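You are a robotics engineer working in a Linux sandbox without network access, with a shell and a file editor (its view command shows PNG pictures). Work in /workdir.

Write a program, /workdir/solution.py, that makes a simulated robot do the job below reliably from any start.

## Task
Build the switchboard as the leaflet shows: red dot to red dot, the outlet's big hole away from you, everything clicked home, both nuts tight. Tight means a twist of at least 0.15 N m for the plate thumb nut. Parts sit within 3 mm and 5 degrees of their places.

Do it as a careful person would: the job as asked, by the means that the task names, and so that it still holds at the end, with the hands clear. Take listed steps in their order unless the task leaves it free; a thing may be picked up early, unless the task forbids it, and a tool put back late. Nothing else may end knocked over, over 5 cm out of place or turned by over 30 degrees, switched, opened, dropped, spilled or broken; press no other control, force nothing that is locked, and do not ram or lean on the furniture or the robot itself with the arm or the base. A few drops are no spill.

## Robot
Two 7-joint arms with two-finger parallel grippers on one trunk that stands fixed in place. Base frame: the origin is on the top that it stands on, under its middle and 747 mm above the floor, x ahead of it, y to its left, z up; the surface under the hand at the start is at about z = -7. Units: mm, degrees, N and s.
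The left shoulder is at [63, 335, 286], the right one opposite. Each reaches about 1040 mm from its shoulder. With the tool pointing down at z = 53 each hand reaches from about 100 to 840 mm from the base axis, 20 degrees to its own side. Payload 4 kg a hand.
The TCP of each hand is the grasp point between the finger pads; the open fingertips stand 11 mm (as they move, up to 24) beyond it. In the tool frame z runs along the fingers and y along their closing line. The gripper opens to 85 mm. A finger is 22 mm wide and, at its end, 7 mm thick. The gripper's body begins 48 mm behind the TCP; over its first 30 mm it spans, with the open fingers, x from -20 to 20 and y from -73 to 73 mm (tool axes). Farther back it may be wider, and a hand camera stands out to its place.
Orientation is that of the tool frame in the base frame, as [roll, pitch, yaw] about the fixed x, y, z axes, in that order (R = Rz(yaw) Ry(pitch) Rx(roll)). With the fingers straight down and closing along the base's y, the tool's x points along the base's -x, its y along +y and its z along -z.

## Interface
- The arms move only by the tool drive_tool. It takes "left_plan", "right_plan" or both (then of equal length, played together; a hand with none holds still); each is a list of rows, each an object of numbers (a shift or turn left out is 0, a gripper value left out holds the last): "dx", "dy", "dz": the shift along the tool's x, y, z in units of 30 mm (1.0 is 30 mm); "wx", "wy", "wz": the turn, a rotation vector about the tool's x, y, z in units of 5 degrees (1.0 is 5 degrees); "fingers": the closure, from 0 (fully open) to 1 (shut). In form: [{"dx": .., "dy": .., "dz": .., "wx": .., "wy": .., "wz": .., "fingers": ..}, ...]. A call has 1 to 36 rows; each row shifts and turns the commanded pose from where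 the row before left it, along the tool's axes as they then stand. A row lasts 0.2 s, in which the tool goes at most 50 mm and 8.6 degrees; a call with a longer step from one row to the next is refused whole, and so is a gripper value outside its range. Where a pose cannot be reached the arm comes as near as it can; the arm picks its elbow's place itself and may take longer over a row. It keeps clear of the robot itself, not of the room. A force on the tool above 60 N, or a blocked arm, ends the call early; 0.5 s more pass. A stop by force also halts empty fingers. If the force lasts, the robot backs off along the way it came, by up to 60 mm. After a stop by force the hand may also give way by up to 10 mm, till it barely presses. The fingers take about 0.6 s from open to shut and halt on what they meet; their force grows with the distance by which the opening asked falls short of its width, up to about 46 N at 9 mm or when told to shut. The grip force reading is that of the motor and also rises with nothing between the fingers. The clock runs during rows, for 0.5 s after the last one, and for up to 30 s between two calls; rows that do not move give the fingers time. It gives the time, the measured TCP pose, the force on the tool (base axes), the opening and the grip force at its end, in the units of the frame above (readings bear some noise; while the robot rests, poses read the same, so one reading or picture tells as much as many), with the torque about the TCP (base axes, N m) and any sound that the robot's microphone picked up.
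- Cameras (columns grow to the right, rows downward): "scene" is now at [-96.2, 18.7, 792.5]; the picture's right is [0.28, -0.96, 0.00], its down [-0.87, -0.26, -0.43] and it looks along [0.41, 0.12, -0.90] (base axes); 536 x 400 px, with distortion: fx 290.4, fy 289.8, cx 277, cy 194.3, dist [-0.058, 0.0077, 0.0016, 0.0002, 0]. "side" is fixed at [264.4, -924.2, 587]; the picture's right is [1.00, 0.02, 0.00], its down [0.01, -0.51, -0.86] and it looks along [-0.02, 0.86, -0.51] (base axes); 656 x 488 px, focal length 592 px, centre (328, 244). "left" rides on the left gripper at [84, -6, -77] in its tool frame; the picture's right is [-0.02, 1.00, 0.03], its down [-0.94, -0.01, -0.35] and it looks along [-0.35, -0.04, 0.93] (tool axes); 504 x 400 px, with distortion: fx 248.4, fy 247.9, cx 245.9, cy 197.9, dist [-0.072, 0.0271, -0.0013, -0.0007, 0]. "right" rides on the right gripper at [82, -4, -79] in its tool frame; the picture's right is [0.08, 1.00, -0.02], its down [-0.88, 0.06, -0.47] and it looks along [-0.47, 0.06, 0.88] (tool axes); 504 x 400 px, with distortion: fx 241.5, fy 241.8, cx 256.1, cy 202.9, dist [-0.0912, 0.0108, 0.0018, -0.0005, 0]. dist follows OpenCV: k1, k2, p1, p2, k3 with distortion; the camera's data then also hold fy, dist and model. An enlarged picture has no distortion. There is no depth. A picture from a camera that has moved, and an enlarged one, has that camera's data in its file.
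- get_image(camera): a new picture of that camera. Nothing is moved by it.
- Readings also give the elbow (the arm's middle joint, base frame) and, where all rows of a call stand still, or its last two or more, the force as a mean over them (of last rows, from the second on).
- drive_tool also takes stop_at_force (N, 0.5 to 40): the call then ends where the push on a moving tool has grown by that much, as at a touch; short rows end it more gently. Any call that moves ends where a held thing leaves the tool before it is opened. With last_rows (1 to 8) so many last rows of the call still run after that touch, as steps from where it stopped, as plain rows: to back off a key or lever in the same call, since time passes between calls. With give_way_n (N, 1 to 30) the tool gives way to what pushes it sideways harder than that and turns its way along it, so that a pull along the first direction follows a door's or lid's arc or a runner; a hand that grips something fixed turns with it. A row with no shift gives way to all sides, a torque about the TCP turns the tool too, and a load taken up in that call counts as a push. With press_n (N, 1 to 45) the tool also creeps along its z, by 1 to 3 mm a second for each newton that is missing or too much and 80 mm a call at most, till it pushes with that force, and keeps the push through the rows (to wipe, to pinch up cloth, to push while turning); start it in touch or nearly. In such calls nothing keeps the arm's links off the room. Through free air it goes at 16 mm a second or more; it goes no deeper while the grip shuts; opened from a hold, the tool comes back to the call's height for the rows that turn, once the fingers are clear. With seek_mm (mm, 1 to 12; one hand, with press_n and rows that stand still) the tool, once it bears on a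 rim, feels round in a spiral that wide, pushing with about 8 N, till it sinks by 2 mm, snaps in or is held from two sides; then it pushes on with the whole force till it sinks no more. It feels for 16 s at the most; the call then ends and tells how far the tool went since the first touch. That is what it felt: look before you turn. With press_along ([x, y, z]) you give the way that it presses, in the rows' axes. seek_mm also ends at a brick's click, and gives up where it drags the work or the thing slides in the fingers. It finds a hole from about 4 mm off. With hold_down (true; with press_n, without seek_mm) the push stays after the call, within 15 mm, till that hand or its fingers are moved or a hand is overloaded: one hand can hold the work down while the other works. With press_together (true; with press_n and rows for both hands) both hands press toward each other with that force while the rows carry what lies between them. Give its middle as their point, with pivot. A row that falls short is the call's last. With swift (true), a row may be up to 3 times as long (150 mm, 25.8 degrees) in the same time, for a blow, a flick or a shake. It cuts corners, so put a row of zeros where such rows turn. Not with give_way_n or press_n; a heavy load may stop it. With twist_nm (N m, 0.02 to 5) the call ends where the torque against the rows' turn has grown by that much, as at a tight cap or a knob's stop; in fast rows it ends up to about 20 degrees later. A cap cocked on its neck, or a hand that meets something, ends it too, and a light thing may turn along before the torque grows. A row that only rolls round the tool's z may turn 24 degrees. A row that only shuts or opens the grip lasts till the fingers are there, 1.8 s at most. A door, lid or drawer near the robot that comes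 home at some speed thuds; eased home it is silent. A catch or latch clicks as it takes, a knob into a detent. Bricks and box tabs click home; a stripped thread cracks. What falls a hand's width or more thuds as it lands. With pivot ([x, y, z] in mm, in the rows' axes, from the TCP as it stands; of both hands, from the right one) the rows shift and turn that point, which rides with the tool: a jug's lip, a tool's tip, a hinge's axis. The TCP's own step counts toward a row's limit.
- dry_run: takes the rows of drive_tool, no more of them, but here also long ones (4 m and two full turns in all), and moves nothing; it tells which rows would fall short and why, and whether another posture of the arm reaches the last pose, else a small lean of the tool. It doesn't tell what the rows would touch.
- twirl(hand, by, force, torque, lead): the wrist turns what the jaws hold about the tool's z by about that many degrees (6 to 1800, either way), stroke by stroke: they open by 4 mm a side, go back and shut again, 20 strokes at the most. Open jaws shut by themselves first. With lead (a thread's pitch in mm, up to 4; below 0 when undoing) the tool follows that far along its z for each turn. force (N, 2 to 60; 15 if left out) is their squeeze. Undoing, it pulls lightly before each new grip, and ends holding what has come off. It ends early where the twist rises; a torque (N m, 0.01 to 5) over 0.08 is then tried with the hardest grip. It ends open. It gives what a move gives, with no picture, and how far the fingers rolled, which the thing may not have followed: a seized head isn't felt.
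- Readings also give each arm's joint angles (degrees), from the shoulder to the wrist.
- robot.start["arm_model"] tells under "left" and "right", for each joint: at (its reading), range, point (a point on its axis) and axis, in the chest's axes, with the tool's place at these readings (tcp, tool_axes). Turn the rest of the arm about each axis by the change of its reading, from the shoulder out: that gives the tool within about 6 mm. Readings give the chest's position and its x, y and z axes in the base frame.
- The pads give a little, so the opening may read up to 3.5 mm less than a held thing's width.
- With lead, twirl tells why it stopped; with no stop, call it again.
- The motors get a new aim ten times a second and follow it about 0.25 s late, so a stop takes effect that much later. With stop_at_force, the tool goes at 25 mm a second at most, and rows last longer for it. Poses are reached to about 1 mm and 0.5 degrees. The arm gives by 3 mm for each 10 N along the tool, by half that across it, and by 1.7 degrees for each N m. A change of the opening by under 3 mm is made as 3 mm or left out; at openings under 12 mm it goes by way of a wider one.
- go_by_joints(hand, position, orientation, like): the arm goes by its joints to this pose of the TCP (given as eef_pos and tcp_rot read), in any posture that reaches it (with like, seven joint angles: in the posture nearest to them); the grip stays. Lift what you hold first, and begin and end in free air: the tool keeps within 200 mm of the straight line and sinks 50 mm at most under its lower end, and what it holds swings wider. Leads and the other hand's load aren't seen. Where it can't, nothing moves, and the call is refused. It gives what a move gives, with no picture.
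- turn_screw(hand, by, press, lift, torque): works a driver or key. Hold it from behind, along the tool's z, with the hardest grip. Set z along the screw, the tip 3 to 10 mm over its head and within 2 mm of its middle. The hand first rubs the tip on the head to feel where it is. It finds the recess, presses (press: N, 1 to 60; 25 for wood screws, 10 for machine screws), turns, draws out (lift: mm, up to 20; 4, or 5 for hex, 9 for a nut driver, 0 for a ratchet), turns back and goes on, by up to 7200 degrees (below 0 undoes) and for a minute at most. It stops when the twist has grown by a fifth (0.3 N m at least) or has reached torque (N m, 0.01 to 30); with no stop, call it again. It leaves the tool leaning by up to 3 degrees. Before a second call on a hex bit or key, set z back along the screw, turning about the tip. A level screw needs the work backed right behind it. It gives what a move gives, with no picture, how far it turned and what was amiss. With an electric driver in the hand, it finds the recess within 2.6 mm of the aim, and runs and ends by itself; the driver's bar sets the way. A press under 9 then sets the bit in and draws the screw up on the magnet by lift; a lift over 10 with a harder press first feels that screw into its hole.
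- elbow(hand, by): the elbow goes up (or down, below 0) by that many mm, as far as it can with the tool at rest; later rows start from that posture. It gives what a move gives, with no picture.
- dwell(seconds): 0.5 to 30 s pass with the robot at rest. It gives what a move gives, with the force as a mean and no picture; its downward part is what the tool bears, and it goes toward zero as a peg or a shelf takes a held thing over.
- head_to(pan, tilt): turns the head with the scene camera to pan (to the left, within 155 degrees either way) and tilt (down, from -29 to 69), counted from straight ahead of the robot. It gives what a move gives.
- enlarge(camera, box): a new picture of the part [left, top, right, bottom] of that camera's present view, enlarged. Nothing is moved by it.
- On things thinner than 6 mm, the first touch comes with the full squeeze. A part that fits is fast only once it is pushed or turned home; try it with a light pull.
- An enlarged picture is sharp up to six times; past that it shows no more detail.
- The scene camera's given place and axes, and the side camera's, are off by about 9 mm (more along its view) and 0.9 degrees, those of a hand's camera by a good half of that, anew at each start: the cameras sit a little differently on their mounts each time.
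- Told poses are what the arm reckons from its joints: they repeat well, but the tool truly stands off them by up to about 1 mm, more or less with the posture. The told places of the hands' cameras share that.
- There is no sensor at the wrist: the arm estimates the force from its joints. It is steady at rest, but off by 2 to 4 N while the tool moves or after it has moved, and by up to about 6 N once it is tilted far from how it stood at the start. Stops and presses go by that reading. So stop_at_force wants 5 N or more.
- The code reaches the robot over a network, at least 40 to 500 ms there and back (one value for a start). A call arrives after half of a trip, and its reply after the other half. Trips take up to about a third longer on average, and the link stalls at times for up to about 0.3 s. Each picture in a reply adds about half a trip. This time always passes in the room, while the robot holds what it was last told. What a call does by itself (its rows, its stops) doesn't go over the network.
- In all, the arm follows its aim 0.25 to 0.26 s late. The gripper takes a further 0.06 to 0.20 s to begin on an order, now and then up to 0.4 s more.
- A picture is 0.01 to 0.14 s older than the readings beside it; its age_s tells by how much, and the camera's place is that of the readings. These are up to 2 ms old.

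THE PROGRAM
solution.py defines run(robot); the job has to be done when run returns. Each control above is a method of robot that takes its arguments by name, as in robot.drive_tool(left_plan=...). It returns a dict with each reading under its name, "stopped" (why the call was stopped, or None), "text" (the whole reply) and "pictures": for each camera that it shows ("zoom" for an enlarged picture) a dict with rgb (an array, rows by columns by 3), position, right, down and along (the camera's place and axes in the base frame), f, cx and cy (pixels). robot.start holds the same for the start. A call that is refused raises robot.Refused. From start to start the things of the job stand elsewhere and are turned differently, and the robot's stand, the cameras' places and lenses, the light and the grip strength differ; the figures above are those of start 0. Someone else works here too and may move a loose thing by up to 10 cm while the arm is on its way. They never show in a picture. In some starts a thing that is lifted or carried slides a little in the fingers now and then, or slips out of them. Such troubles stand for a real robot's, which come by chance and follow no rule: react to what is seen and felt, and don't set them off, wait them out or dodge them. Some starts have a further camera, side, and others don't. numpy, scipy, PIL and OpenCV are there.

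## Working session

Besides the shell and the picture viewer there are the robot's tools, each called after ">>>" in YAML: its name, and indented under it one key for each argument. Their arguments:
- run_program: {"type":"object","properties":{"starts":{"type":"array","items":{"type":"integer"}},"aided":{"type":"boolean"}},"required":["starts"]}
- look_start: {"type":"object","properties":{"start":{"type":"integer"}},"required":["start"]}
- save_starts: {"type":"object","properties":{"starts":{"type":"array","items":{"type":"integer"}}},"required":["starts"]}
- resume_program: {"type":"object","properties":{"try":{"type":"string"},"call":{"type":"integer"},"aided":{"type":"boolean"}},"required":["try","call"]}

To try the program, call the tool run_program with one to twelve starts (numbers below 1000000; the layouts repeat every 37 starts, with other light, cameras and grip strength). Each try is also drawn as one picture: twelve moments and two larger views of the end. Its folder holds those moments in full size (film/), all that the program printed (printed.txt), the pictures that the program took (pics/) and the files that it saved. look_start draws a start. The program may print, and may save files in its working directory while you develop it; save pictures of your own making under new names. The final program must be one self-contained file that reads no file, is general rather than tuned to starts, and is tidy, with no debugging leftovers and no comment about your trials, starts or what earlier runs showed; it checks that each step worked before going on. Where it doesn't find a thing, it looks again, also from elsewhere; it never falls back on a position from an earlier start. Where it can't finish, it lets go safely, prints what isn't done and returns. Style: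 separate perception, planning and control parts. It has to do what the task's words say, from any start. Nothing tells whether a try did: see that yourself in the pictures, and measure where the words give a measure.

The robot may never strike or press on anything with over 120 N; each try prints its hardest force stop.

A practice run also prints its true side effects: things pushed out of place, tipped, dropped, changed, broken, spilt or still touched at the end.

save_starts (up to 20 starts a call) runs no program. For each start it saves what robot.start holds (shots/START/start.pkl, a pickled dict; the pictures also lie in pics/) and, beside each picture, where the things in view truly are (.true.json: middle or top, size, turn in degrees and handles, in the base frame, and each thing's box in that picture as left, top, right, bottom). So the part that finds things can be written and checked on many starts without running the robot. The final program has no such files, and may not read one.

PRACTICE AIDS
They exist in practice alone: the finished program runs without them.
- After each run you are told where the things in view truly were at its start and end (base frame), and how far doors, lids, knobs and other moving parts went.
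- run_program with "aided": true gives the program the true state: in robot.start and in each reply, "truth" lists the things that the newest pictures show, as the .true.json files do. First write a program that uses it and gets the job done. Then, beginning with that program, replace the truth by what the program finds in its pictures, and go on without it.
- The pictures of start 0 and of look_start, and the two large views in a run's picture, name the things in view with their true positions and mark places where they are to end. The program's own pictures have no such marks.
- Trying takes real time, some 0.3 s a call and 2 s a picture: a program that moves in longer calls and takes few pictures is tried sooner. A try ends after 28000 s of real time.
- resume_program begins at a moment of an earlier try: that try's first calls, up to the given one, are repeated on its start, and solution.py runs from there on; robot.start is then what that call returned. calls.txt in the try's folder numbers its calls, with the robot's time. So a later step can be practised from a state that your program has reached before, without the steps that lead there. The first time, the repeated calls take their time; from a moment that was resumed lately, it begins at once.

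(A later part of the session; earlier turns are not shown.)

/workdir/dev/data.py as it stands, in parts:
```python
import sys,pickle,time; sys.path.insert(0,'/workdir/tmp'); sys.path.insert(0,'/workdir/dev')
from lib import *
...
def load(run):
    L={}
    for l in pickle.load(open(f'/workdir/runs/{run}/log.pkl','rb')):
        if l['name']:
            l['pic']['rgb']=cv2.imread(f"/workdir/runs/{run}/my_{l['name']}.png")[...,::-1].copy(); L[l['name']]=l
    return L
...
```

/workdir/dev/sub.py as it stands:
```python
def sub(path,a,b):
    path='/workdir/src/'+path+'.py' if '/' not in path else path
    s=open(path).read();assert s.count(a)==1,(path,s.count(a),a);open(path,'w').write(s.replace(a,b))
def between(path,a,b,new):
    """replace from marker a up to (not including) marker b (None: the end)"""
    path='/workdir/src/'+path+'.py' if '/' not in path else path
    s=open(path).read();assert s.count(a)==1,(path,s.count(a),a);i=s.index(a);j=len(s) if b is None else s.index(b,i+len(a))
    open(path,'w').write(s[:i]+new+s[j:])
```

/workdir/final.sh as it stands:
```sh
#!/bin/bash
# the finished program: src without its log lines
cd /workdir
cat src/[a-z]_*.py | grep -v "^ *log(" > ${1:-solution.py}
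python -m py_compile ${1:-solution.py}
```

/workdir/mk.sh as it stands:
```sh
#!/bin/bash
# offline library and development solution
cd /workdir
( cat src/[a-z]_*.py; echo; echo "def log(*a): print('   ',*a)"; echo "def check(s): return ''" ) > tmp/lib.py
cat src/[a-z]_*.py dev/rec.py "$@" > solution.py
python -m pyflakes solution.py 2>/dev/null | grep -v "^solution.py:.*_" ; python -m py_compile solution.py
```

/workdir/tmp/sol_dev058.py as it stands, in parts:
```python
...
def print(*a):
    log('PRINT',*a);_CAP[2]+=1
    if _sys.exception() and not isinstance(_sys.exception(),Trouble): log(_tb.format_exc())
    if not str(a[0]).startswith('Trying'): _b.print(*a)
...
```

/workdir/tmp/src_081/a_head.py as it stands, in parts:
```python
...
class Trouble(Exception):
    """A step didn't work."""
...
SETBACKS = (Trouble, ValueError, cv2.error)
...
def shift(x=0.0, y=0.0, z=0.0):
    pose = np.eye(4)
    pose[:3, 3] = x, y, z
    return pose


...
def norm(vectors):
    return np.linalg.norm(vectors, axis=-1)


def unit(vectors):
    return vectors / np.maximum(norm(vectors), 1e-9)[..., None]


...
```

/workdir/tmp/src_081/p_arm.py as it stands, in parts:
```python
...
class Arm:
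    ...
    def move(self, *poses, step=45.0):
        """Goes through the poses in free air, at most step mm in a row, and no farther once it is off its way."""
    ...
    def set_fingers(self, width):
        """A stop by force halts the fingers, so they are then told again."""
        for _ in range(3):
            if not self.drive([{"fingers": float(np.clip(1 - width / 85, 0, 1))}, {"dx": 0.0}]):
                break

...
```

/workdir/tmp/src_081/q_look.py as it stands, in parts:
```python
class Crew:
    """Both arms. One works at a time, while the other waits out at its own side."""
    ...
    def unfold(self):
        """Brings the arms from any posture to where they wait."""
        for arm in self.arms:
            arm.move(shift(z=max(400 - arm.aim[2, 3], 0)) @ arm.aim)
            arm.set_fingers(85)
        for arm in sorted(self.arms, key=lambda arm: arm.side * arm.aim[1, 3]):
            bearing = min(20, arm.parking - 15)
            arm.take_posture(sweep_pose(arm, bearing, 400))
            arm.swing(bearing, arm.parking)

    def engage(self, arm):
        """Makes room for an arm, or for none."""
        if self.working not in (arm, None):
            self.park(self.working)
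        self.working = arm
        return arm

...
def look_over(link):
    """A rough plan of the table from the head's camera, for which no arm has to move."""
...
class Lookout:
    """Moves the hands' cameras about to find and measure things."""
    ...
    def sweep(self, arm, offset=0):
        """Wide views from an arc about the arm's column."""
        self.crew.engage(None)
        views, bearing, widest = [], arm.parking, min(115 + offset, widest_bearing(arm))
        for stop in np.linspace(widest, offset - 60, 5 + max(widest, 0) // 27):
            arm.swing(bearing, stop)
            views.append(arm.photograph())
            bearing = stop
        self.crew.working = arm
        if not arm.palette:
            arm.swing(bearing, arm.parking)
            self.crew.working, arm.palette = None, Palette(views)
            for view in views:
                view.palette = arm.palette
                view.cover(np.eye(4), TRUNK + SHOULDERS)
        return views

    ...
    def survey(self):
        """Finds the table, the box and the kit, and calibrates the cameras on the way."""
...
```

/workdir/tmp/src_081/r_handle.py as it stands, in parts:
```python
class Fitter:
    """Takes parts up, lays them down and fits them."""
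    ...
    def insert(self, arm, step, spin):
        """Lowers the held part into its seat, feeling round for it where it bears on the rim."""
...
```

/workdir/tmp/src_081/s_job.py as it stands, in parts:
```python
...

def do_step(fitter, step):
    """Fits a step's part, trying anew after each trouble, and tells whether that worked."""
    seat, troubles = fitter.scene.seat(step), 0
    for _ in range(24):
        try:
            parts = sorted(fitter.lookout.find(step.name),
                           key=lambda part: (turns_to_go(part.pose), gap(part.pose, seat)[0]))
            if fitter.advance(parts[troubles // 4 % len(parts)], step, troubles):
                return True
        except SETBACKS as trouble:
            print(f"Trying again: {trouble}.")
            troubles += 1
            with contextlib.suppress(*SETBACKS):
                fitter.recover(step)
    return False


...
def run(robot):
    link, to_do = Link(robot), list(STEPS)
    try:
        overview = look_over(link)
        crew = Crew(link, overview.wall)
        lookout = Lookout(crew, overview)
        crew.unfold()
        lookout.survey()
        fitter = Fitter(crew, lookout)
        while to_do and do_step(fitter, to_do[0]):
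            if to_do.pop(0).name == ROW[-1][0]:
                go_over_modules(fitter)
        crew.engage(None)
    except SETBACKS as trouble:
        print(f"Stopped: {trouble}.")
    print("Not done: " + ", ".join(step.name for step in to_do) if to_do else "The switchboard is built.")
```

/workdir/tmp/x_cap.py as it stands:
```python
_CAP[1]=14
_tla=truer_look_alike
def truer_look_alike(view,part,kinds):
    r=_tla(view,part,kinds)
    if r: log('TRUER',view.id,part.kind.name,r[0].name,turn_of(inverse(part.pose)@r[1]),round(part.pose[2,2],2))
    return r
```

```bash
cd /workdir && export OMP_NUM_THREADS=1 && cat > tmp/ed1.py <<'EOF'
import sys; sys.path.insert(0,'/workdir/dev')
from sub import sub
sub('q_look','''        """Brings the arms from any posture to where they wait."""
        for arm in self.arms:
            arm.move(shift(z=max(400 - arm.aim[2, 3], 0)) @ arm.aim)
            arm.set_fingers(85)
''','''        """Brings the arms from any posture to where they wait. A hand that is far out is drawn in as it rises."""
        for arm in self.arms:
            outward = (arm.aim[:3, 3] - arm.model.shoulder)[:2]
            inward = -unit(outward) * max(norm(outward) - 540, 0)
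            arm.move(shift(*inward, max(400 - arm.aim[2, 3], 0)) @ arm.aim)
            arm.set_fingers(85)
''')
sub('s_job','''def do_step(fitter, step):
''','''def get_ready(link):
    """Brings the arms out and surveys the table, beginning anew after any trouble."""
    for _ in range(3):
        try:
            overview = look_over(link)
            crew = Crew(link, overview.wall)
            crew.unfold()
            lookout = Lookout(crew, overview)
            lookout.survey()
            return Fitter(crew, lookout)
        except SETBACKS as trouble:
            print(f"Trying again: {trouble}.")
    raise Trouble("the table couldn't be surveyed")


def do_step(fitter, step):
''')
sub('s_job','''        overview = look_over(link)
        crew = Crew(link, overview.wall)
        lookout = Lookout(crew, overview)
        crew.unfold()
        lookout.survey()
        fitter = Fitter(crew, lookout)
        while''','''        fitter = get_ready(link)
        while''')
sub('s_job','''        crew.engage(None)
    except SETBACKS''','''        fitter.crew.engage(None)
    except SETBACKS''')
EOF
python tmp/ed1.py && ./mk.sh tmp/x_cap.py && ls shots | wc -l && cat > tmp/starts.py <<'EOF'
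import pickle,glob,numpy as np
rows=[]
for f in sorted(glob.glob('/workdir/shots/*/start.pkl')):
    s=pickle.load(open(f,'rb'))
    for h,sy in(('left',335),('right',-335)):
        p=np.array(s[h+'_eef_pos']);r=s[h+'_tcp_rot']
        rows.append((np.hypot(p[0]-63,p[1]-sy),f.split('/')[-2],h,p.round(),np.round(r),np.round(s[h+'_joint angles'])))
rows.sort(key=lambda r:r[0])
for r in rows[:6]+rows[-12:]: print(round(r[0]),*r[1:])
print(min(r[3][2] for r in rows),max(r[3][2] for r in rows))
EOF
python tmp/starts.py
```

```text
48
287 5018 right [ 348. -300.  355.] [ 180.    0. -180.] [108. -32.  64. 102.  28.  93. 133.]
292 5010 right [ 352. -296.  346.] [180.   0. 180.] [110. -32.  66. 103.  29.  91. 133.]
323 10 right [ 378. -263.  328.] [ 180.    0. -180.] [121. -31.  76. 102.  30.  87. 130.]
324 97 right [ 379. -260.  345.] [-180.    0. -180.] [121. -30.  75.  99.  29.  90. 131.]
332 71 right [ 348. -504.  355.] [ 180.    0. -180.] [  -6.    3.   27.   95.   -1.   82. -146.]
336 5 right [ 388. -247.  356.] [180.   0. 180.] [126. -30.  77.  95.  29.  92. 130.]
511 16 left [460.  13. 365.] [ 180.    0. -180.] [ 30.  29. -15.  59.   7.  93. 137.]
524 12 left [460.  -7. 371.] [-180.    0.  180.] [ 40.  30.  -0.  54.   0.  96. 140.]
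529 71 left [459. -15. 365.] [-180.   -0. -180.] [ 40.  31.  -1.  54.   0.  95. 139.]
530 4 left [460. -17. 371.] [-180.    0.  180.] [ 41.  31.  -0.  53.   0.  96. 139.]
541 14 left [458. -34. 371.] [180.   0. 180.] [ 41.  33.  -3.  50.   2.  98. 137.]
547 8 left [457. -44. 368.] [180.   0. 180.] [ 42.  34.  -2.  48.   1.  98. 136.]
555 5013 left [456. -57. 372.] [ 180.    0. -180.] [ 44.  35.  -1.  45.   0. 100. 136.]
567 5003 left [453. -76. 362.] [ 180.   -0. -180.] [ 48.  37.   5.  43.  -3. 100. 136.]
571 5007 left [452. -82. 326.] [ 180.   -0. -180.] [ 37.  39. -22.  49.  14.  94. 126.]
585 5018 left [543.   2. 298.] [ 180.    0. -180.] [ 26.  41. -19.  50.  13.  90. 139.]
590 18 left [543.  -8. 299.] [ 180.   -0. -180.] [ 30.  42. -13.  48.   9.  91. 140.]
627 1128 left [539. -74. 288.] [-180.    0.  180.] [ 41.  48.   3.  36.  -2.  96. 141.]
233.0 374.0
```

```bash
cd /workdir && ./final.sh && awk 'length>120' solution.py; python dev/unused.py solution.py; python -m pyflakes solution.py; grep -n "log(" solution.py | head; cp solution.py tmp/final_086.py; rm -rf tmp/src_086; cp -r src tmp/src_086; diff tmp/final_081.py solution.py
```

```text
def run 2834
undefined set()
466:    return cv2.transform(np.log(rgb.astype(np.float32) + 4), np.array([[1 / 3] * 3, [-1, 0, 1], [-0.5, 1, -0.5]]))
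2212c2212
<         """Brings the arms from any posture to where they wait."""
---
>         """Brings the arms from any posture to where they wait. A hand that is far out is drawn in as it rises."""
2214c2214,2216
<             arm.move(shift(z=max(400 - arm.aim[2, 3], 0)) @ arm.aim)
---
>             outward = (arm.aim[:3, 3] - arm.model.shoulder)[:2]
>             inward = -unit(outward) * max(norm(outward) - 540, 0)
>             arm.move(shift(*inward, max(400 - arm.aim[2, 3], 0)) @ arm.aim)
2791a2794,2808
> def get_ready(link):
>     """Brings the arms out and surveys the table, beginning anew after any trouble."""
>     for _ in range(3):
>         try:
>             overview = look_over(link)
>             crew = Crew(link, overview.wall)
>             crew.unfold()
>             lookout = Lookout(crew, overview)
>             lookout.survey()
>             return Fitter(crew, lookout)
>         except SETBACKS as trouble:
>             print(f"Trying again: {trouble}.")
>     raise Trouble("the table couldn't be surveyed")
> 
> 
2820,2825c2837
<         overview = look_over(link)
<         crew = Crew(link, overview.wall)
<         lookout = Lookout(crew, overview)
<         crew.unfold()
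<         lookout.survey()
<         fitter = Fitter(crew, lookout)
---
>         fitter = get_ready(link)
2829c2841
<         crew.engage(None)
---
>         fitter.crew.engage(None)
python3.13: No module named pyflakes
```

>>> run_program:
  starts: [1128,1137,1138,1139,1141,1142,1143,1144,1145,1146,1112,1115]

```text
start 1128: the program ran to its end; ended at 2064 s after 988 calls; force stops 0; side effects: none; picture: runs/086_start1128/film.png
truly, at the start (base frame, mm): module grid middle [437.0, -32.0, 13.0], turned -86.0 degrees; face plate middle [447.0, -466.0, 13.0], turned -83.0 degrees; fuse module middle [68.0, -99.0, 10.0], turned 6.0 degrees; indicator module middle [335.0, 214.0, 10.0], turned 33.0 degrees; outlet module middle [165.0, 59.0, 14.0], turned 70.0 degrees; switch module middle [264.0, -9.0, 10.0], turned -54.0 degrees; switch module middle [119.0, -661.0, 10.0], turned 174.0 degrees; switch module middle [399.0, -775.0, 10.0], turned -99.0 degrees; switch module middle [136.0, -184.0, 10.0], turned -66.0 degrees; switch module middle [163.0, -57.0, 10.0], turned -64.0 degrees; bell push module middle [534.0, -370.0, 10.0], turned -45.0 degrees; fan regulator module middle [247.0, -525.0, 19.0], turned -35.0 degrees; fuse carrier middle [367.0, -578.0, 6.0], turned 76.0 degrees; regulator cap middle [251.0, -744.0, 7.0], turned 11.0 degrees; plate thumb nut middle [164.0, -333.0, 7.0], turned -19.0 degrees; plate thumb nut middle [346.0, -699.0, 7.0], turned -156.0 degrees
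truly, at the end (base frame, mm): module grid middle [297.0, -277.0, 47.0], turned -85.0 degrees; face plate middle [297.0, -277.0, 54.0], turned -85.0 degrees; fuse module middle [286.0, -155.0, 52.0], turned -84.0 degrees; indicator module middle [288.0, -177.0, 51.0], turned -85.0 degrees; outlet module middle [291.0, -210.0, 50.0], turned -85.0 degrees; switch module middle [298.0, -288.0, 52.0], turned -85.0 degrees; switch module middle [300.0, -310.0, 52.0], turned -85.0 degrees; switch module middle [302.0, -332.0, 52.0], turned -85.0 degrees; switch module middle [294.0, -244.0, 52.0], turned -85.0 degrees; switch module middle [296.0, -266.0, 52.0], turned -85.0 degrees; bell push module middle [304.0, -354.0, 52.0], turned -85.0 degrees; fan regulator module middle [306.0, -387.0, 55.0], turned -85.0 degrees; fuse carrier middle [286.0, -155.0, 74.0], turned 95.0 degrees; regulator cap middle [306.0, -387.0, 71.0], turned -25.0 degrees; plate thumb nut middle [282.0, -118.0, 65.0], turned -36.0 degrees; plate thumb nut middle [311.0, -434.0, 65.0], turned -46.0 degrees
Trying again: the switch isn't where it was.
The switchboard is built.

start 1137: the program ran to its end; ended at 2370 s after 1001 calls; force stops 0; side effects: none; picture: runs/086_start1137/film.png
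truly, at the start (base frame, mm): module grid middle [444.0, 300.0, 13.0], turned -98.0 degrees; face plate middle [448.0, -115.0, 13.0], turned -73.0 degrees; fuse module middle [294.0, -298.0, 10.0], turned 80.0 degrees; indicator module middle [537.0, -154.0, 10.0], turned -93.0 degrees; outlet module middle [336.0, 345.0, 13.0], turned 89.0 degrees; switch module middle [245.0, 365.0, 10.0], turned 153.0 degrees; switch module middle [311.0, -396.0, 10.0], turned 46.0 degrees; switch module middle [152.0, 306.0, 10.0], turned -124.0 degrees; switch module middle [95.0, 425.0, 10.0], turned 79.0 degrees; switch module middle [526.0, 108.0, 10.0], turned 91.0 degrees; bell push module middle [158.0, 171.0, 10.0], turned 85.0 degrees; fan regulator module middle [274.0, -152.0, 18.0], turned -24.0 degrees; fuse carrier middle [367.0, -293.0, 6.0], turned -94.0 degrees; regulator cap middle [290.0, 425.0, 6.0], turned -160.0 degrees; plate thumb nut middle [609.0, -163.0, 6.0], turned 14.0 degrees; plate thumb nut middle [258.0, 574.0, 6.0], turned -99.0 degrees
truly, at the end (base frame, mm): module grid middle [303.0, 82.0, 47.0], turned -84.0 degrees; face plate middle [303.0, 82.0, 54.0], turned -84.0 degrees; fuse module middle [291.0, 205.0, 52.0], turned -84.0 degrees; indicator module middle [294.0, 182.0, 51.0], turned -84.0 degrees; outlet module middle [297.0, 149.0, 50.0], turned -84.0 degrees; switch module middle [305.0, 71.0, 52.0], turned -84.0 degrees; switch module middle [307.0, 48.0, 52.0], turned -85.0 degrees; switch module middle [303.0, 93.0, 52.0], turned -84.0 degrees; switch module middle [309.0, 26.0, 52.0], turned -84.0 degrees; switch module middle [300.0, 115.0, 52.0], turned -84.0 degrees; bell push module middle [312.0, 4.0, 52.0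], turned -84.0 degrees; fan regulator module middle [315.0, -30.0, 55.0], turned -84.0 degrees; fuse carrier middle [291.0, 205.0, 74.0], turned -84.0 degrees; regulator cap middle [315.0, -30.0, 72.0], turned 107.0 degrees; plate thumb nut middle [319.0, -77.0, 66.0], turned 11.0 degrees; plate thumb nut middle [288.0, 242.0, 66.0], turned 32.0 degrees
The switchboard is built.

start 1138: the program ran to its end; ended at 2279 s after 1018 calls; force stops 0; side effects: none; picture: runs/086_start1138/film.png
truly, at the start (base frame, mm): module grid middle [425.0, 320.0, 12.0], turned 98.0 degrees; face plate middle [421.0, -92.0, 11.0], turned 83.0 degrees; fuse module middle [204.0, 559.0, 11.0], turned 158.0 degrees; indicator module middle [340.0, 340.0, 11.0], turned 97.0 degrees; outlet module middle [284.0, 432.0, 15.0], turned -98.0 degrees; switch module middle [282.0, 328.0, 11.0], turned 10.0 degrees; switch module middle [116.0, 145.0, 11.0], turned 87.0 degrees; switch module middle [104.0, 422.0, 11.0], turned -162.0 degrees; switch module middle [503.0, -100.0, 11.0], turned -67.0 degrees; switch module middle [142.0, -217.0, 11.0], turned 41.0 degrees; bell push module middle [186.0, -411.0, 11.0], turned 58.0 degrees; fan regulator module middle [306.0, -226.0, 20.0], turned 20.0 degrees; fuse carrier middle [593.0, -239.0, 7.0], turned -92.0 degrees; regulator cap middle [228.0, -473.0, 8.0], turned -3.0 degrees; plate thumb nut middle [342.0, -425.0, 8.0], turned -58.0 degrees; plate thumb nut middle [172.0, 316.0, 8.0], turned -101.0 degrees
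truly, at the end (base frame, mm): module grid middle [283.0, 45.0, 50.0], turned -86.0 degrees; face plate middle [284.0, 45.0, 58.0], turned 94.0 degrees; fuse module middle [275.0, 176.0, 56.0], turned -86.0 degrees; indicator module middle [276.0, 152.0, 55.0], turned 94.0 degrees; outlet module middle [279.0, 117.0, 53.0], turned -86.0 degrees; switch module middle [287.0, -14.0, 56.0], turned -86.0 degrees; switch module middle [281.0, 81.0, 56.0], turned -86.0 degrees; switch module middle [286.0, 9.0, 56.0], turned -86.0 degrees; switch module middle [283.0, 57.0, 56.0], turned -86.0 degrees; switch module middle [284.0, 33.0, 56.0], turned -86.0 degrees; bell push module middle [289.0, -38.0, 56.0], turned -86.0 degrees; fan regulator module middle [291.0, -74.0, 59.0], turned 94.0 degrees; fuse carrier middle [275.0, 176.0, 80.0], turned -86.0 degrees; regulator cap middle [291.0, -74.0, 77.0], turned -20.0 degrees; plate thumb nut middle [295.0, -125.0, 71.0], turned 115.0 degrees; plate thumb nut middle [273.0, 215.0, 71.0], turned 79.0 degrees
Trying again: the indicator slipped in the left hand.
Trying again: the switch slipped in the left hand.
The switchboard is built.

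start 1139: the program ran to its end; ended at 2294 s after 1068 calls; force stops 0; side effects: none; picture: runs/086_start1139/film.png
truly, at the start (base frame, mm): module grid middle [387.0, 357.0, 11.0], turned -86.0 degrees; face plate middle [448.0, -76.0, 11.0], turned -81.0 degrees; fuse module middle [245.0, -332.0, 8.0], turned 78.0 degrees; indicator module middle [281.0, 593.0, 8.0], turned -123.0 degrees; outlet module middle [295.0, 468.0, 12.0], turned 145.0 degrees; switch module middle [530.0, 438.0, 8.0], turned -156.0 degrees; switch module middle [317.0, -412.0, 8.0], turned 88.0 degrees; switch module middle [213.0, 473.0, 8.0], turned -2.0 degrees; switch module middle [186.0, 577.0, 8.0], turned -169.0 degrees; switch module middle [180.0, -302.0, 8.0], turned -37.0 degrees; bell push module middle [461.0, 328.0, 8.0], turned -140.0 degrees; fan regulator module middle [374.0, -144.0, 17.0], turned 167.0 degrees; fuse carrier middle [454.0, 144.0, 4.0], turned -164.0 degrees; regulator cap middle [149.0, 38.0, 5.0], turned -170.0 degrees; plate thumb nut middle [72.0, 249.0, 5.0], turned -16.0 degrees; plate thumb nut middle [167.0, -205.0, 5.0], turned 135.0 degrees
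truly, at the end (base frame, mm): module grid middle [284.0, 113.0, 45.0], turned -83.0 degrees; face plate middle [284.0, 113.0, 52.0], turned -83.0 degrees; fuse module middle [270.0, 234.0, 50.0], turned 97.0 degrees; indicator module middle [273.0, 212.0, 49.0], turned -83.0 degrees; outlet module middle [277.0, 179.0, 48.0], turned -83.0 degrees; switch module middle [280.0, 146.0, 50.0], turned -83.0 degrees; switch module middle [289.0, 80.0, 50.0], turned -83.0 degrees; switch module middle [291.0, 58.0, 50.0], turned -83.0 degrees; switch module middle [286.0, 102.0, 50.0], turned -83.0 degrees; switch module middle [283.0, 124.0, 50.0], turned -83.0 degrees; bell push module middle [294.0, 36.0, 50.0], turned -83.0 degrees; fan regulator module middle [297.0, 3.0, 53.0], turned 97.0 degrees; fuse carrier middle [270.0, 234.0, 72.0], turned -83.0 degrees; regulator cap middle [297.0, 3.0, 69.0], turned -158.0 degrees; plate thumb nut middle [265.0, 271.0, 63.0], turned -82.0 degrees; plate thumb nut middle [302.0, -44.0, 63.0], turned -30.0 degrees
Trying again: no hand can take the switch as it lies.
The switchboard is built.

start 1141: the program ran to its end; ended at 2412 s after 1048 calls; force stops 0; side effects: none; picture: runs/086_start1141/film.png
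truly, at the start (base frame, mm): module grid middle [414.0, 303.0, 9.0], turned -85.0 degrees; face plate middle [433.0, -119.0, 9.0], turned -80.0 degrees; fuse module middle [248.0, 346.0, 6.0], turned -21.0 degrees; indicator module middle [323.0, 388.0, 6.0], turned 33.0 degrees; outlet module middle [50.0, 434.0, 10.0], turned -119.0 degrees; switch module middle [487.0, 416.0, 6.0], turned 166.0 degrees; switch module middle [302.0, -359.0, 6.0], turned 61.0 degrees; switch module middle [320.0, -204.0, 6.0], turned -85.0 degrees; switch module middle [413.0, 540.0, 6.0], turned -25.0 degrees; switch module middle [241.0, -214.0, 6.0], turned 20.0 degrees; bell push module middle [171.0, 558.0, 6.0], turned -80.0 degrees; fan regulator module middle [562.0, -43.0, 15.0], turned -80.0 degrees; fuse carrier middle [176.0, -9.0, 2.0], turned 135.0 degrees; regulator cap middle [556.0, -132.0, 3.0], turned -91.0 degrees; plate thumb nut middle [162.0, 268.0, 3.0], turned -72.0 degrees; plate thumb nut middle [174.0, -184.0, 3.0], turned 20.0 degrees
truly, at the end (base frame, mm): module grid middle [298.0, 79.0, 46.0], turned -85.0 degrees; face plate middle [298.0, 79.0, 54.0], turned -86.0 degrees; fuse module middle [288.0, 211.0, 51.0], turned -85.0 degrees; indicator module middle [290.0, 187.0, 50.0], turned -86.0 degrees; outlet module middle [292.0, 151.0, 49.0], turned -86.0 degrees; switch module middle [301.0, 43.0, 51.0], turned -86.0 degrees; switch module middle [299.0, 67.0, 51.0], turned -85.0 degrees; switch module middle [297.0, 91.0, 51.0], turned -85.0 degrees; switch module middle [303.0, 19.0, 52.0], turned -86.0 degrees; switch module middle [295.0, 115.0, 51.0], turned -86.0 degrees; bell push module middle [305.0, -5.0, 51.0], turned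 -85.0 degrees; fan regulator module middle [307.0, -41.0, 54.0], turned -86.0 degrees; fuse carrier middle [288.0, 211.0, 75.0], turned 94.0 degrees; regulator cap middle [307.0, -41.0, 72.0], turned -47.0 degrees; plate thumb nut middle [285.0, 250.0, 66.0], turned 78.0 degrees; plate thumb nut middle [311.0, -93.0, 66.0], turned 67.0 degrees
Trying again: the fingers didn't get the cap.
The switchboard is built.

start 1142: the program ran to its end; ended at 2367 s after 1014 calls; force stops 0; side effects: none; picture: runs/086_start1142/film.png
truly, at the start (base frame, mm): module grid middle [440.0, 157.0, 6.0], turned -93.0 degrees; face plate middle [381.0, 544.0, 9.0], turned -80.0 degrees; fuse module middle [317.0, 74.0, 6.0], turned 42.0 degrees; indicator module middle [365.0, 785.0, 6.0], turned -111.0 degrees; outlet module middle [97.0, 752.0, 10.0], turned 129.0 degrees; switch module middle [123.0, 432.0, 6.0], turned -128.0 degrees; switch module middle [162.0, 278.0, 6.0], turned -62.0 degrees; switch module middle [47.0, 557.0, 6.0], turned 26.0 degrees; switch module middle [172.0, 582.0, 6.0], turned 121.0 degrees; switch module middle [292.0, 616.0, 6.0], turned 150.0 degrees; bell push module middle [443.0, -163.0, 6.0], turned 61.0 degrees; fan regulator module middle [57.0, 121.0, 15.0], turned 166.0 degrees; fuse carrier middle [85.0, -81.0, 2.0], turned 122.0 degrees; regulator cap middle [150.0, 132.0, 3.0], turned 165.0 degrees; plate thumb nut middle [166.0, 184.0, 3.0], turned -33.0 degrees; plate thumb nut middle [248.0, -15.0, 3.0], turned -137.0 degrees
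truly, at the end (base frame, mm): module grid middle [267.0, 326.0, 44.0], turned -88.0 degrees; face plate middle [267.0, 325.0, 52.0], turned 92.0 degrees; fuse module middle [263.0, 453.0, 50.0], turned 92.0 degrees; indicator module middle [263.0, 430.0, 50.0], turned -88.0 degrees; outlet module middle [264.0, 395.0, 47.0], turned -88.0 degrees; switch module middle [266.0, 360.0, 50.0], turned -88.0 degrees; switch module middle [267.0, 314.0, 50.0], turned -88.0 degrees; switch module middle [269.0, 268.0, 50.0], turned -88.0 degrees; switch module middle [268.0, 291.0, 50.0], turned -88.0 degrees; switch module middle [266.0, 337.0, 50.0], turned -88.0 degrees; bell push module middle [269.0, 245.0, 50.0], turned -88.0 degrees; fan regulator module middle [270.0, 210.0, 53.0], turned 92.0 degrees; fuse carrier middle [263.0, 453.0, 73.0], turned 92.0 degrees; regulator cap middle [270.0, 210.0, 70.0], turned 118.0 degrees; plate thumb nut middle [260.0, 491.0, 64.0], turned 102.0 degrees; plate thumb nut middle [271.0, 160.0, 64.0], turned -119.0 degrees
Trying again: the fingers didn't get the switch.
The switchboard is built.

start 1143: the program ran to its end; ended at 2339 s after 1058 calls; force stops 0; side effects: none; picture: runs/086_start1143/film.png
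truly, at the start (base frame, mm): module grid middle [553.0, 446.0, -6.0], turned -88.0 degrees; face plate middle [454.0, -77.0, 4.0], turned -92.0 degrees; fuse module middle [333.0, -164.0, 1.0], turned -68.0 degrees; indicator module middle [306.0, -372.0, 1.0], turned 56.0 degrees; outlet module middle [305.0, 402.0, 5.0], turned -118.0 degrees; switch module middle [233.0, 409.0, 1.0], turned 73.0 degrees; switch module middle [196.0, 519.0, 1.0], turned -154.0 degrees; switch module middle [153.0, 292.0, 1.0], turned -114.0 degrees; switch module middle [110.0, 154.0, 1.0], turned 162.0 degrees; switch module middle [475.0, 140.0, 1.0], turned 161.0 degrees; bell push module middle [246.0, 615.0, 1.0], turned -57.0 degrees; fan regulator module middle [177.0, -73.0, 10.0], turned 24.0 degrees; fuse carrier middle [387.0, -439.0, -3.0], turned 138.0 degrees; regulator cap middle [511.0, -173.0, -2.0], turned -159.0 degrees; plate thumb nut middle [69.0, -250.0, -2.0], turned -123.0 degrees; plate thumb nut middle [111.0, -145.0, -2.0], turned -88.0 degrees
truly, at the end (base frame, mm): module grid middle [293.0, 99.0, 38.0], turned -85.0 degrees; face plate middle [293.0, 99.0, 45.0], turned -85.0 degrees; fuse module middle [282.0, 221.0, 43.0], turned -84.0 degrees; indicator module middle [284.0, 199.0, 42.0], turned -85.0 degrees; outlet module middle [287.0, 166.0, 41.0], turned -85.0 degrees; switch module middle [296.0, 66.0, 43.0], turned -84.0 degrees; switch module middle [298.0, 44.0, 43.0], turned -85.0 degrees; switch module middle [294.0, 88.0, 43.0], turned -84.0 degrees; switch module middle [290.0, 132.0, 43.0], turned -85.0 degrees; switch module middle [292.0, 110.0, 43.0], turned -85.0 degrees; bell push module middle [300.0, 22.0, 43.0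], turned -85.0 degrees; fan regulator module middle [303.0, -11.0, 46.0], turned 95.0 degrees; fuse carrier middle [282.0, 221.0, 65.0], turned 96.0 degrees; regulator cap middle [303.0, -11.0, 62.0], turned 104.0 degrees; plate thumb nut middle [308.0, -59.0, 57.0], turned -158.0 degrees; plate thumb nut middle [278.0, 258.0, 57.0], turned 30.0 degrees
Trying again: the outlet isn't where it was.
The switchboard is built.

start 1144: the program ran to its end; ended at 2656 s after 1070 calls; force stops 0; side effects: none; picture: runs/086_start1144/film.png
truly, at the start (base frame, mm): module grid middle [404.0, -104.0, 5.0], turned -86.0 degrees; face plate middle [383.0, -534.0, 5.0], turned -91.0 degrees; fuse module middle [126.0, -241.0, 3.0], turned -154.0 degrees; indicator module middle [379.0, -846.0, 3.0], turned -17.0 degrees; outlet module middle [6.0, -738.0, 7.0], turned 176.0 degrees; switch module middle [486.0, -130.0, 3.0], turned 49.0 degrees; switch module middle [282.0, 194.0, 3.0], turned 56.0 degrees; switch module middle [264.0, -663.0, 3.0], turned -164.0 degrees; switch module middle [33.0, -239.0, 3.0], turned 16.0 degrees; switch module middle [99.0, 41.0, 3.0], turned -7.0 degrees; bell push module middle [215.0, -81.0, 3.0], turned -91.0 degrees; fan regulator module middle [96.0, -551.0, 13.0], turned -164.0 degrees; fuse carrier middle [466.0, -585.0, -1.0], turned 99.0 degrees; plate thumb nut middle [174.0, -383.0, 0.0], turned 34.0 degrees; plate thumb nut middle [244.0, 3.0, 0.0], turned -143.0 degrees; leaflet middle [659.0, -243.0, 115.0], turned -103.0 degrees
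truly, at the end (base frame, mm): module grid middle [261.0, -323.0, 44.0], turned -92.0 degrees; face plate middle [261.0, -322.0, 53.0], turned -92.0 degrees; fuse module middle [265.0, -184.0, 50.0], turned -92.0 degrees; indicator module middle [264.0, -210.0, 49.0], turned 88.0 degrees; outlet module middle [263.0, -247.0, 48.0], turned -92.0 degrees; switch module middle [261.0, -310.0, 50.0], turned -92.0 degrees; switch module middle [259.0, -385.0, 50.0], turned -92.0 degrees; switch module middle [260.0, -335.0, 50.0], turned -92.0 degrees; switch module middle [262.0, -285.0, 50.0], turned -92.0 degrees; switch module middle [260.0, -360.0, 50.0], turned -92.0 degrees; bell push module middle [258.0, -410.0, 51.0], turned -92.0 degrees; fan regulator module middle [257.0, -448.0, 53.0], turned -92.0 degrees; fuse carrier middle [265.0, -184.0, 76.0], turned 88.0 degrees; regulator cap middle [257.0, -448.0, 72.0], turned 112.0 degrees; plate thumb nut middle [255.0, -502.0, 66.0], turned 57.0 degrees; plate thumb nut middle [267.0, -143.0, 66.0], turned 88.0 degrees
Trying again: the plate slipped in the right hand.
Trying again: the right hand ended 31 mm and 5 degrees short.
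Trying again: the nut slipped in the left hand.
The switchboard is built.

start 1145: the program ran to its end; ended at 2625 s after 1259 calls; force stops 0; side effects: none; picture: runs/086_start1145/film.png
truly, at the start (base frame, mm): module grid middle [681.0, 407.0, 7.0], turned 55.0 degrees; face plate middle [313.0, -121.0, 4.0], turned -119.0 degrees; fuse module middle [87.0, -121.0, 6.0], turned 23.0 degrees; indicator module middle [508.0, 477.0, 6.0], turned -55.0 degrees; outlet module middle [263.0, 474.0, 10.0], turned 92.0 degrees; switch module middle [279.0, 336.0, 6.0], turned -37.0 degrees; switch module middle [260.0, 281.0, 6.0], turned -29.0 degrees; switch module middle [690.0, 582.0, 6.0], turned -162.0 degrees; switch module middle [71.0, 112.0, 6.0], turned 151.0 degrees; switch module middle [623.0, 525.0, 6.0], turned 46.0 degrees; bell push module middle [193.0, 213.0, 6.0], turned 26.0 degrees; fan regulator module middle [-105.0, 1.0, 15.0], turned -87.0 degrees; fuse carrier middle [95.0, -2.0, 2.0], turned -168.0 degrees; regulator cap middle [641.0, 706.0, 2.0], turned 87.0 degrees; plate thumb nut middle [315.0, 37.0, 2.0], turned 41.0 degrees; plate thumb nut middle [54.0, 228.0, 2.0], turned -67.0 degrees
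truly, at the end (base frame, mm): module grid middle [379.0, 238.0, 46.0], turned -130.0 degrees; face plate middle [379.0, 238.0, 55.0], turned -130.0 degrees; fuse module middle [465.0, 342.0, 52.0], turned -130.0 degrees; indicator module middle [449.0, 324.0, 51.0], turned -130.0 degrees; outlet module middle [426.0, 295.0, 50.0], turned -130.0 degrees; switch module middle [402.0, 267.0, 52.0], turned -129.0 degrees; switch module middle [386.0, 248.0, 52.0], turned -130.0 degrees; switch module middle [340.0, 191.0, 52.0], turned -129.0 degrees; switch module middle [371.0, 229.0, 52.0], turned -130.0 degrees; switch module middle [355.0, 210.0, 52.0], turned -129.0 degrees; bell push module middle [324.0, 172.0, 52.0], turned -130.0 degrees; fan regulator module middle [300.0, 144.0, 55.0], turned -130.0 degrees; fuse carrier middle [465.0, 342.0, 77.0], turned 50.0 degrees; regulator cap middle [300.0, 144.0, 74.0], turned -29.0 degrees; plate thumb nut middle [490.0, 374.0, 67.0], turned -158.0 degrees; plate thumb nut middle [266.0, 103.0, 67.0], turned 119.0 degrees
Trying again: no hand can take the switch as it lies.
Trying again: no hand can take the switch as it lies.
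Trying again: the cap isn't where it was.
The switchboard is built.

start 1146: the program ran to its end; ended at 5228 s after 3175 calls; force stops 0; side effects: none; picture: runs/086_start1146/film.png
truly, at the start (base frame, mm): module grid middle [430.0, -465.0, 9.0], turned 100.0 degrees; face plate middle [425.0, -36.0, 9.0], turned -83.0 degrees; fuse module middle [345.0, -660.0, 6.0], turned 157.0 degrees; indicator module middle [174.0, -14.0, 6.0], turned 79.0 degrees; outlet module middle [65.0, -587.0, 10.0], turned 144.0 degrees; switch module middle [251.0, 53.0, 6.0], turned -20.0 degrees; switch module middle [261.0, -768.0, 6.0], turned -81.0 degrees; switch module middle [234.0, 204.0, 6.0], turned -19.0 degrees; switch module middle [169.0, -458.0, 6.0], turned -121.0 degrees; switch module middle [367.0, 215.0, 6.0], turned 62.0 degrees; bell push module middle [27.0, -116.0, 6.0], turned 19.0 degrees; fan regulator module middle [124.0, -111.0, 16.0], turned 55.0 degrees; fuse carrier middle [206.0, -675.0, 2.0], turned 116.0 degrees; regulator cap middle [114.0, 114.0, 3.0], turned -102.0 degrees; plate thumb nut middle [228.0, -565.0, 3.0], turned 58.0 degrees; plate thumb nut middle [245.0, -652.0, 3.0], turned 28.0 degrees
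truly, at the end (base frame, mm): module grid middle [288.0, -257.0, 47.0], turned -85.0 degrees; face plate middle [237.0, -190.0, 36.0], turned -88.0 degrees; fuse module middle [277.0, -120.0, 53.0], turned -85.0 degrees; indicator module middle [279.0, -145.0, 52.0], turned 94.0 degrees; outlet module middle [282.0, -182.0, 51.0], turned -85.0 degrees; switch module middle [287.0, -244.0, 53.0], turned -85.0 degrees; switch module middle [291.0, -294.0, 53.0], turned -85.0 degrees; switch module middle [289.0, -269.0, 53.0], turned -85.0 degrees; switch module middle [285.0, -220.0, 54.0], turned -85.0 degrees; switch module middle [293.0, -319.0, 53.0], turned -85.0 degrees; bell push module middle [295.0, -344.0, 53.0], turned -85.0 degrees; fan regulator module middle [298.0, -381.0, 56.0], turned -85.0 degrees; fuse carrier middle [206.0, -675.0, 2.0], turned 116.0 degrees; regulator cap middle [114.0, 114.0, 3.0], turned -102.0 degrees; plate thumb nut middle [228.0, -565.0, 3.0], turned 58.0 degrees; plate thumb nut middle [245.0, -652.0, 3.0], turned 28.0 degrees
Trying again: the fuse slipped in the right hand.
Trying again: the switch slipped in the left hand.
Trying again: the plate doesn't go into its place.
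Trying again: the plate slipped in the left hand.
Trying again: the plate is nowhere to be seen.
Trying again: the plate is nowhere to be seen.
Trying again: the plate is nowhere to be seen.
Trying again: the plate is nowhere to be seen.
Trying again: the plate is nowhere to be seen.
Trying again: the plate is nowhere to be seen.
Trying again: the plate is nowhere to be seen.
Trying again: the plate is nowhere to be seen.
Trying again: the plate is nowhere to be seen.
Trying again: the plate is nowhere to be seen.
Trying again: the plate is nowhere to be seen.
Trying again: the plate is nowhere to be seen.
Trying again: the plate is nowhere to be seen.
Trying again: the plate is nowhere to be seen.
Trying again: the plate is nowhere to be seen.
Trying again: the plate is nowhere to be seen.
Trying again: the plate is nowhere to be seen.
Trying again: the plate is nowhere to be seen.
Trying again: the plate is nowhere to be seen.
Trying again: the plate is nowhere to be seen.
Trying again: the plate is nowhere to be seen.
Trying again: the plate is nowhere to be seen.
Not done: plate, cap, carrier, nut, nut

start 1112: the program ran to its end; ended at 2229 s after 987 calls; force stops 0; side effects: none; picture: runs/086_start1112/film.png
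truly, at the start (base frame, mm): module grid middle [416.0, -18.0, 3.0], turned -108.0 degrees; face plate middle [443.0, 481.0, 6.0], turned 102.0 degrees; fuse module middle [254.0, -238.0, 3.0], turned -31.0 degrees; indicator module middle [401.0, 795.0, 3.0], turned 76.0 degrees; outlet module middle [135.0, 509.0, 7.0], turned -88.0 degrees; switch module middle [298.0, -114.0, 3.0], turned 161.0 degrees; switch module middle [332.0, 544.0, 3.0], turned -25.0 degrees; switch module middle [180.0, 378.0, 3.0], turned -159.0 degrees; switch module middle [119.0, 639.0, 3.0], turned 153.0 degrees; switch module middle [288.0, 631.0, 3.0], turned 157.0 degrees; bell push module middle [307.0, -33.0, 3.0], turned 52.0 degrees; fan regulator module middle [124.0, 24.0, 13.0], turned -141.0 degrees; fuse carrier middle [140.0, -239.0, -1.0], turned -108.0 degrees; regulator cap middle [170.0, 149.0, 0.0], turned 102.0 degrees; plate thumb nut middle [202.0, -56.0, 0.0], turned -73.0 degrees; plate thumb nut middle [133.0, 284.0, 0.0], turned -40.0 degrees
truly, at the end (base frame, mm): module grid middle [296.0, 265.0, 43.0], turned -96.0 degrees; face plate middle [296.0, 265.0, 51.0], turned 84.0 degrees; fuse module middle [310.0, 397.0, 49.0], turned 84.0 degrees; indicator module middle [308.0, 373.0, 48.0], turned 84.0 degrees; outlet module middle [303.0, 337.0, 46.0], turned -96.0 degrees; switch module middle [295.0, 253.0, 49.0], turned -96.0 degrees; switch module middle [300.0, 301.0, 49.0], turned -97.0 degrees; switch module middle [289.0, 205.0, 49.0], turned -96.0 degrees; switch module middle [292.0, 229.0, 49.0], turned -96.0 degrees; switch module middle [297.0, 277.0, 49.0], turned -96.0 degrees; bell push module middle [287.0, 181.0, 49.0],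 turned -96.0 degrees; fan regulator module middle [282.0, 145.0, 52.0], turned -96.0 degrees; fuse carrier middle [310.0, 397.0, 73.0], turned 83.0 degrees; regulator cap middle [282.0, 145.0, 70.0], turned 98.0 degrees; plate thumb nut middle [277.0, 93.0, 64.0], turned -90.0 degrees; plate thumb nut middle [315.0, 437.0, 64.0], turned 11.0 degrees
Trying again: the switch isn't where it was.
The switchboard is built.

start 1115: the program ran to its end; ended at 2476 s after 1109 calls; force stops 0; side effects: none; picture: runs/086_start1115/film.png
truly, at the start (base frame, mm): module grid middle [443.0, 157.0, 13.0], turned -91.0 degrees; face plate middle [466.0, -251.0, 13.0], turned -95.0 degrees; fuse module middle [77.0, 217.0, 11.0], turned 55.0 degrees; indicator module middle [326.0, -338.0, 11.0], turned 52.0 degrees; outlet module middle [519.0, 150.0, 14.0], turned 148.0 degrees; switch module middle [139.0, -51.0, 11.0], turned -112.0 degrees; switch module middle [204.0, 364.0, 11.0], turned -26.0 degrees; switch module middle [261.0, 322.0, 11.0], turned -146.0 degrees; switch module middle [241.0, -495.0, 11.0], turned 147.0 degrees; switch module middle [309.0, -423.0, 11.0], turned -150.0 degrees; bell push module middle [297.0, 233.0, 11.0], turned -77.0 degrees; fan regulator module middle [97.0, -236.0, 20.0], turned -179.0 degrees; fuse carrier middle [186.0, -379.0, 6.0], turned -178.0 degrees; regulator cap middle [179.0, -213.0, 7.0], turned -176.0 degrees; plate thumb nut middle [216.0, -140.0, 7.0], turned -135.0 degrees; plate thumb nut middle [166.0, 190.0, 7.0], turned 116.0 degrees
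truly, at the end (base frame, mm): module grid middle [317.0, -57.0, 49.0], turned -87.0 degrees; face plate middle [317.0, -57.0, 58.0], turned -87.0 degrees; fuse module middle [310.0, 73.0, 55.0], turned -87.0 degrees; indicator module middle [312.0, 49.0, 54.0], turned 93.0 degrees; outlet module middle [313.0, 14.0, 53.0], turned -87.0 degrees; switch module middle [315.0, -22.0, 55.0], turned -87.0 degrees; switch module middle [320.0, -116.0, 55.0], turned -87.0 degrees; switch module middle [316.0, -45.0, 55.0], turned -87.0 degrees; switch module middle [318.0, -93.0, 55.0], turned -87.0 degrees; switch module middle [317.0, -69.0, 55.0], turned -87.0 degrees; bell push module middle [321.0, -140.0, 55.0], turned -87.0 degrees; fan regulator module middle [322.0, -175.0, 58.0], turned -87.0 degrees; fuse carrier middle [310.0, 73.0, 79.0], turned -87.0 degrees; regulator cap middle [322.0, -175.0, 76.0], turned -145.0 degrees; plate thumb nut middle [324.0, -226.0, 70.0], turned 122.0 degrees; plate thumb nut middle [307.0, 112.0, 70.0], turned -63.0 degrees
Trying again: the fingers didn't get the switch.
Trying again: the switch slipped in the right hand.
Trying again: the plate slipped in the right hand.
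The switchboard is built.
```

View /workdir/runs/086_start1146/film.png

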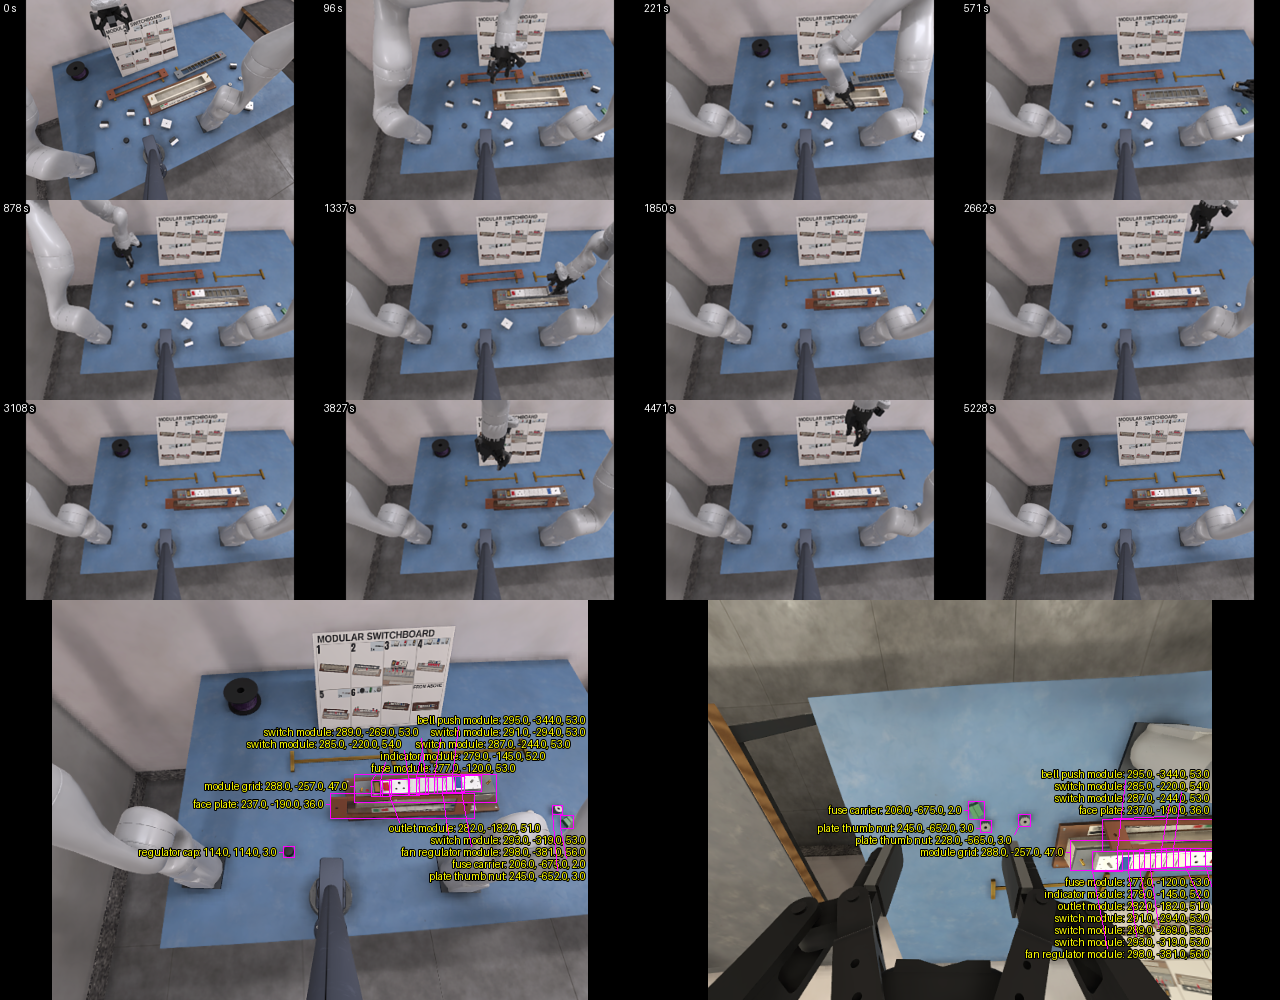

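```bash
cd /workdir && cmp solution.py tmp/final_086.py; ls runs/086_start1146 runs/086_start1146/film; ls runs/086_start1146/pics | wc -l; cat runs/086_start1146/printed.txt | head -8; sed -n 1,5p runs/086_start1146/calls.txt; grep -n "seek" runs/086_start1146/calls.txt | cut -c1-260
```

```text
runs/086_start1146:
calls.txt
film
film.png
pics
printed.txt
solution.py

runs/086_start1146/film:
00_0s.png
01_96s.png
02_221s.png
03_571s.png
04_878s.png
05_1337s.png
06_1850s.png
07_2662s.png
08_3108s.png
09_3827s.png
10_4471s.png
11_5228s.png
1928
Trying again: the fuse slipped in the right hand.
Trying again: the switch slipped in the left hand.
Trying again: the plate doesn't go into its place.
Trying again: the plate slipped in the left hand.
Trying again: the plate is nowhere to be seen.
Trying again: the plate is nowhere to be seen.
Trying again: the plate is nowhere to be seen.
Trying again: the plate is nowhere to be seen.
1 1.7 s head_to
2 1.8 s get_image
3 3.6 s head_to
4 3.7 s get_image
5 5.2 s head_to
```

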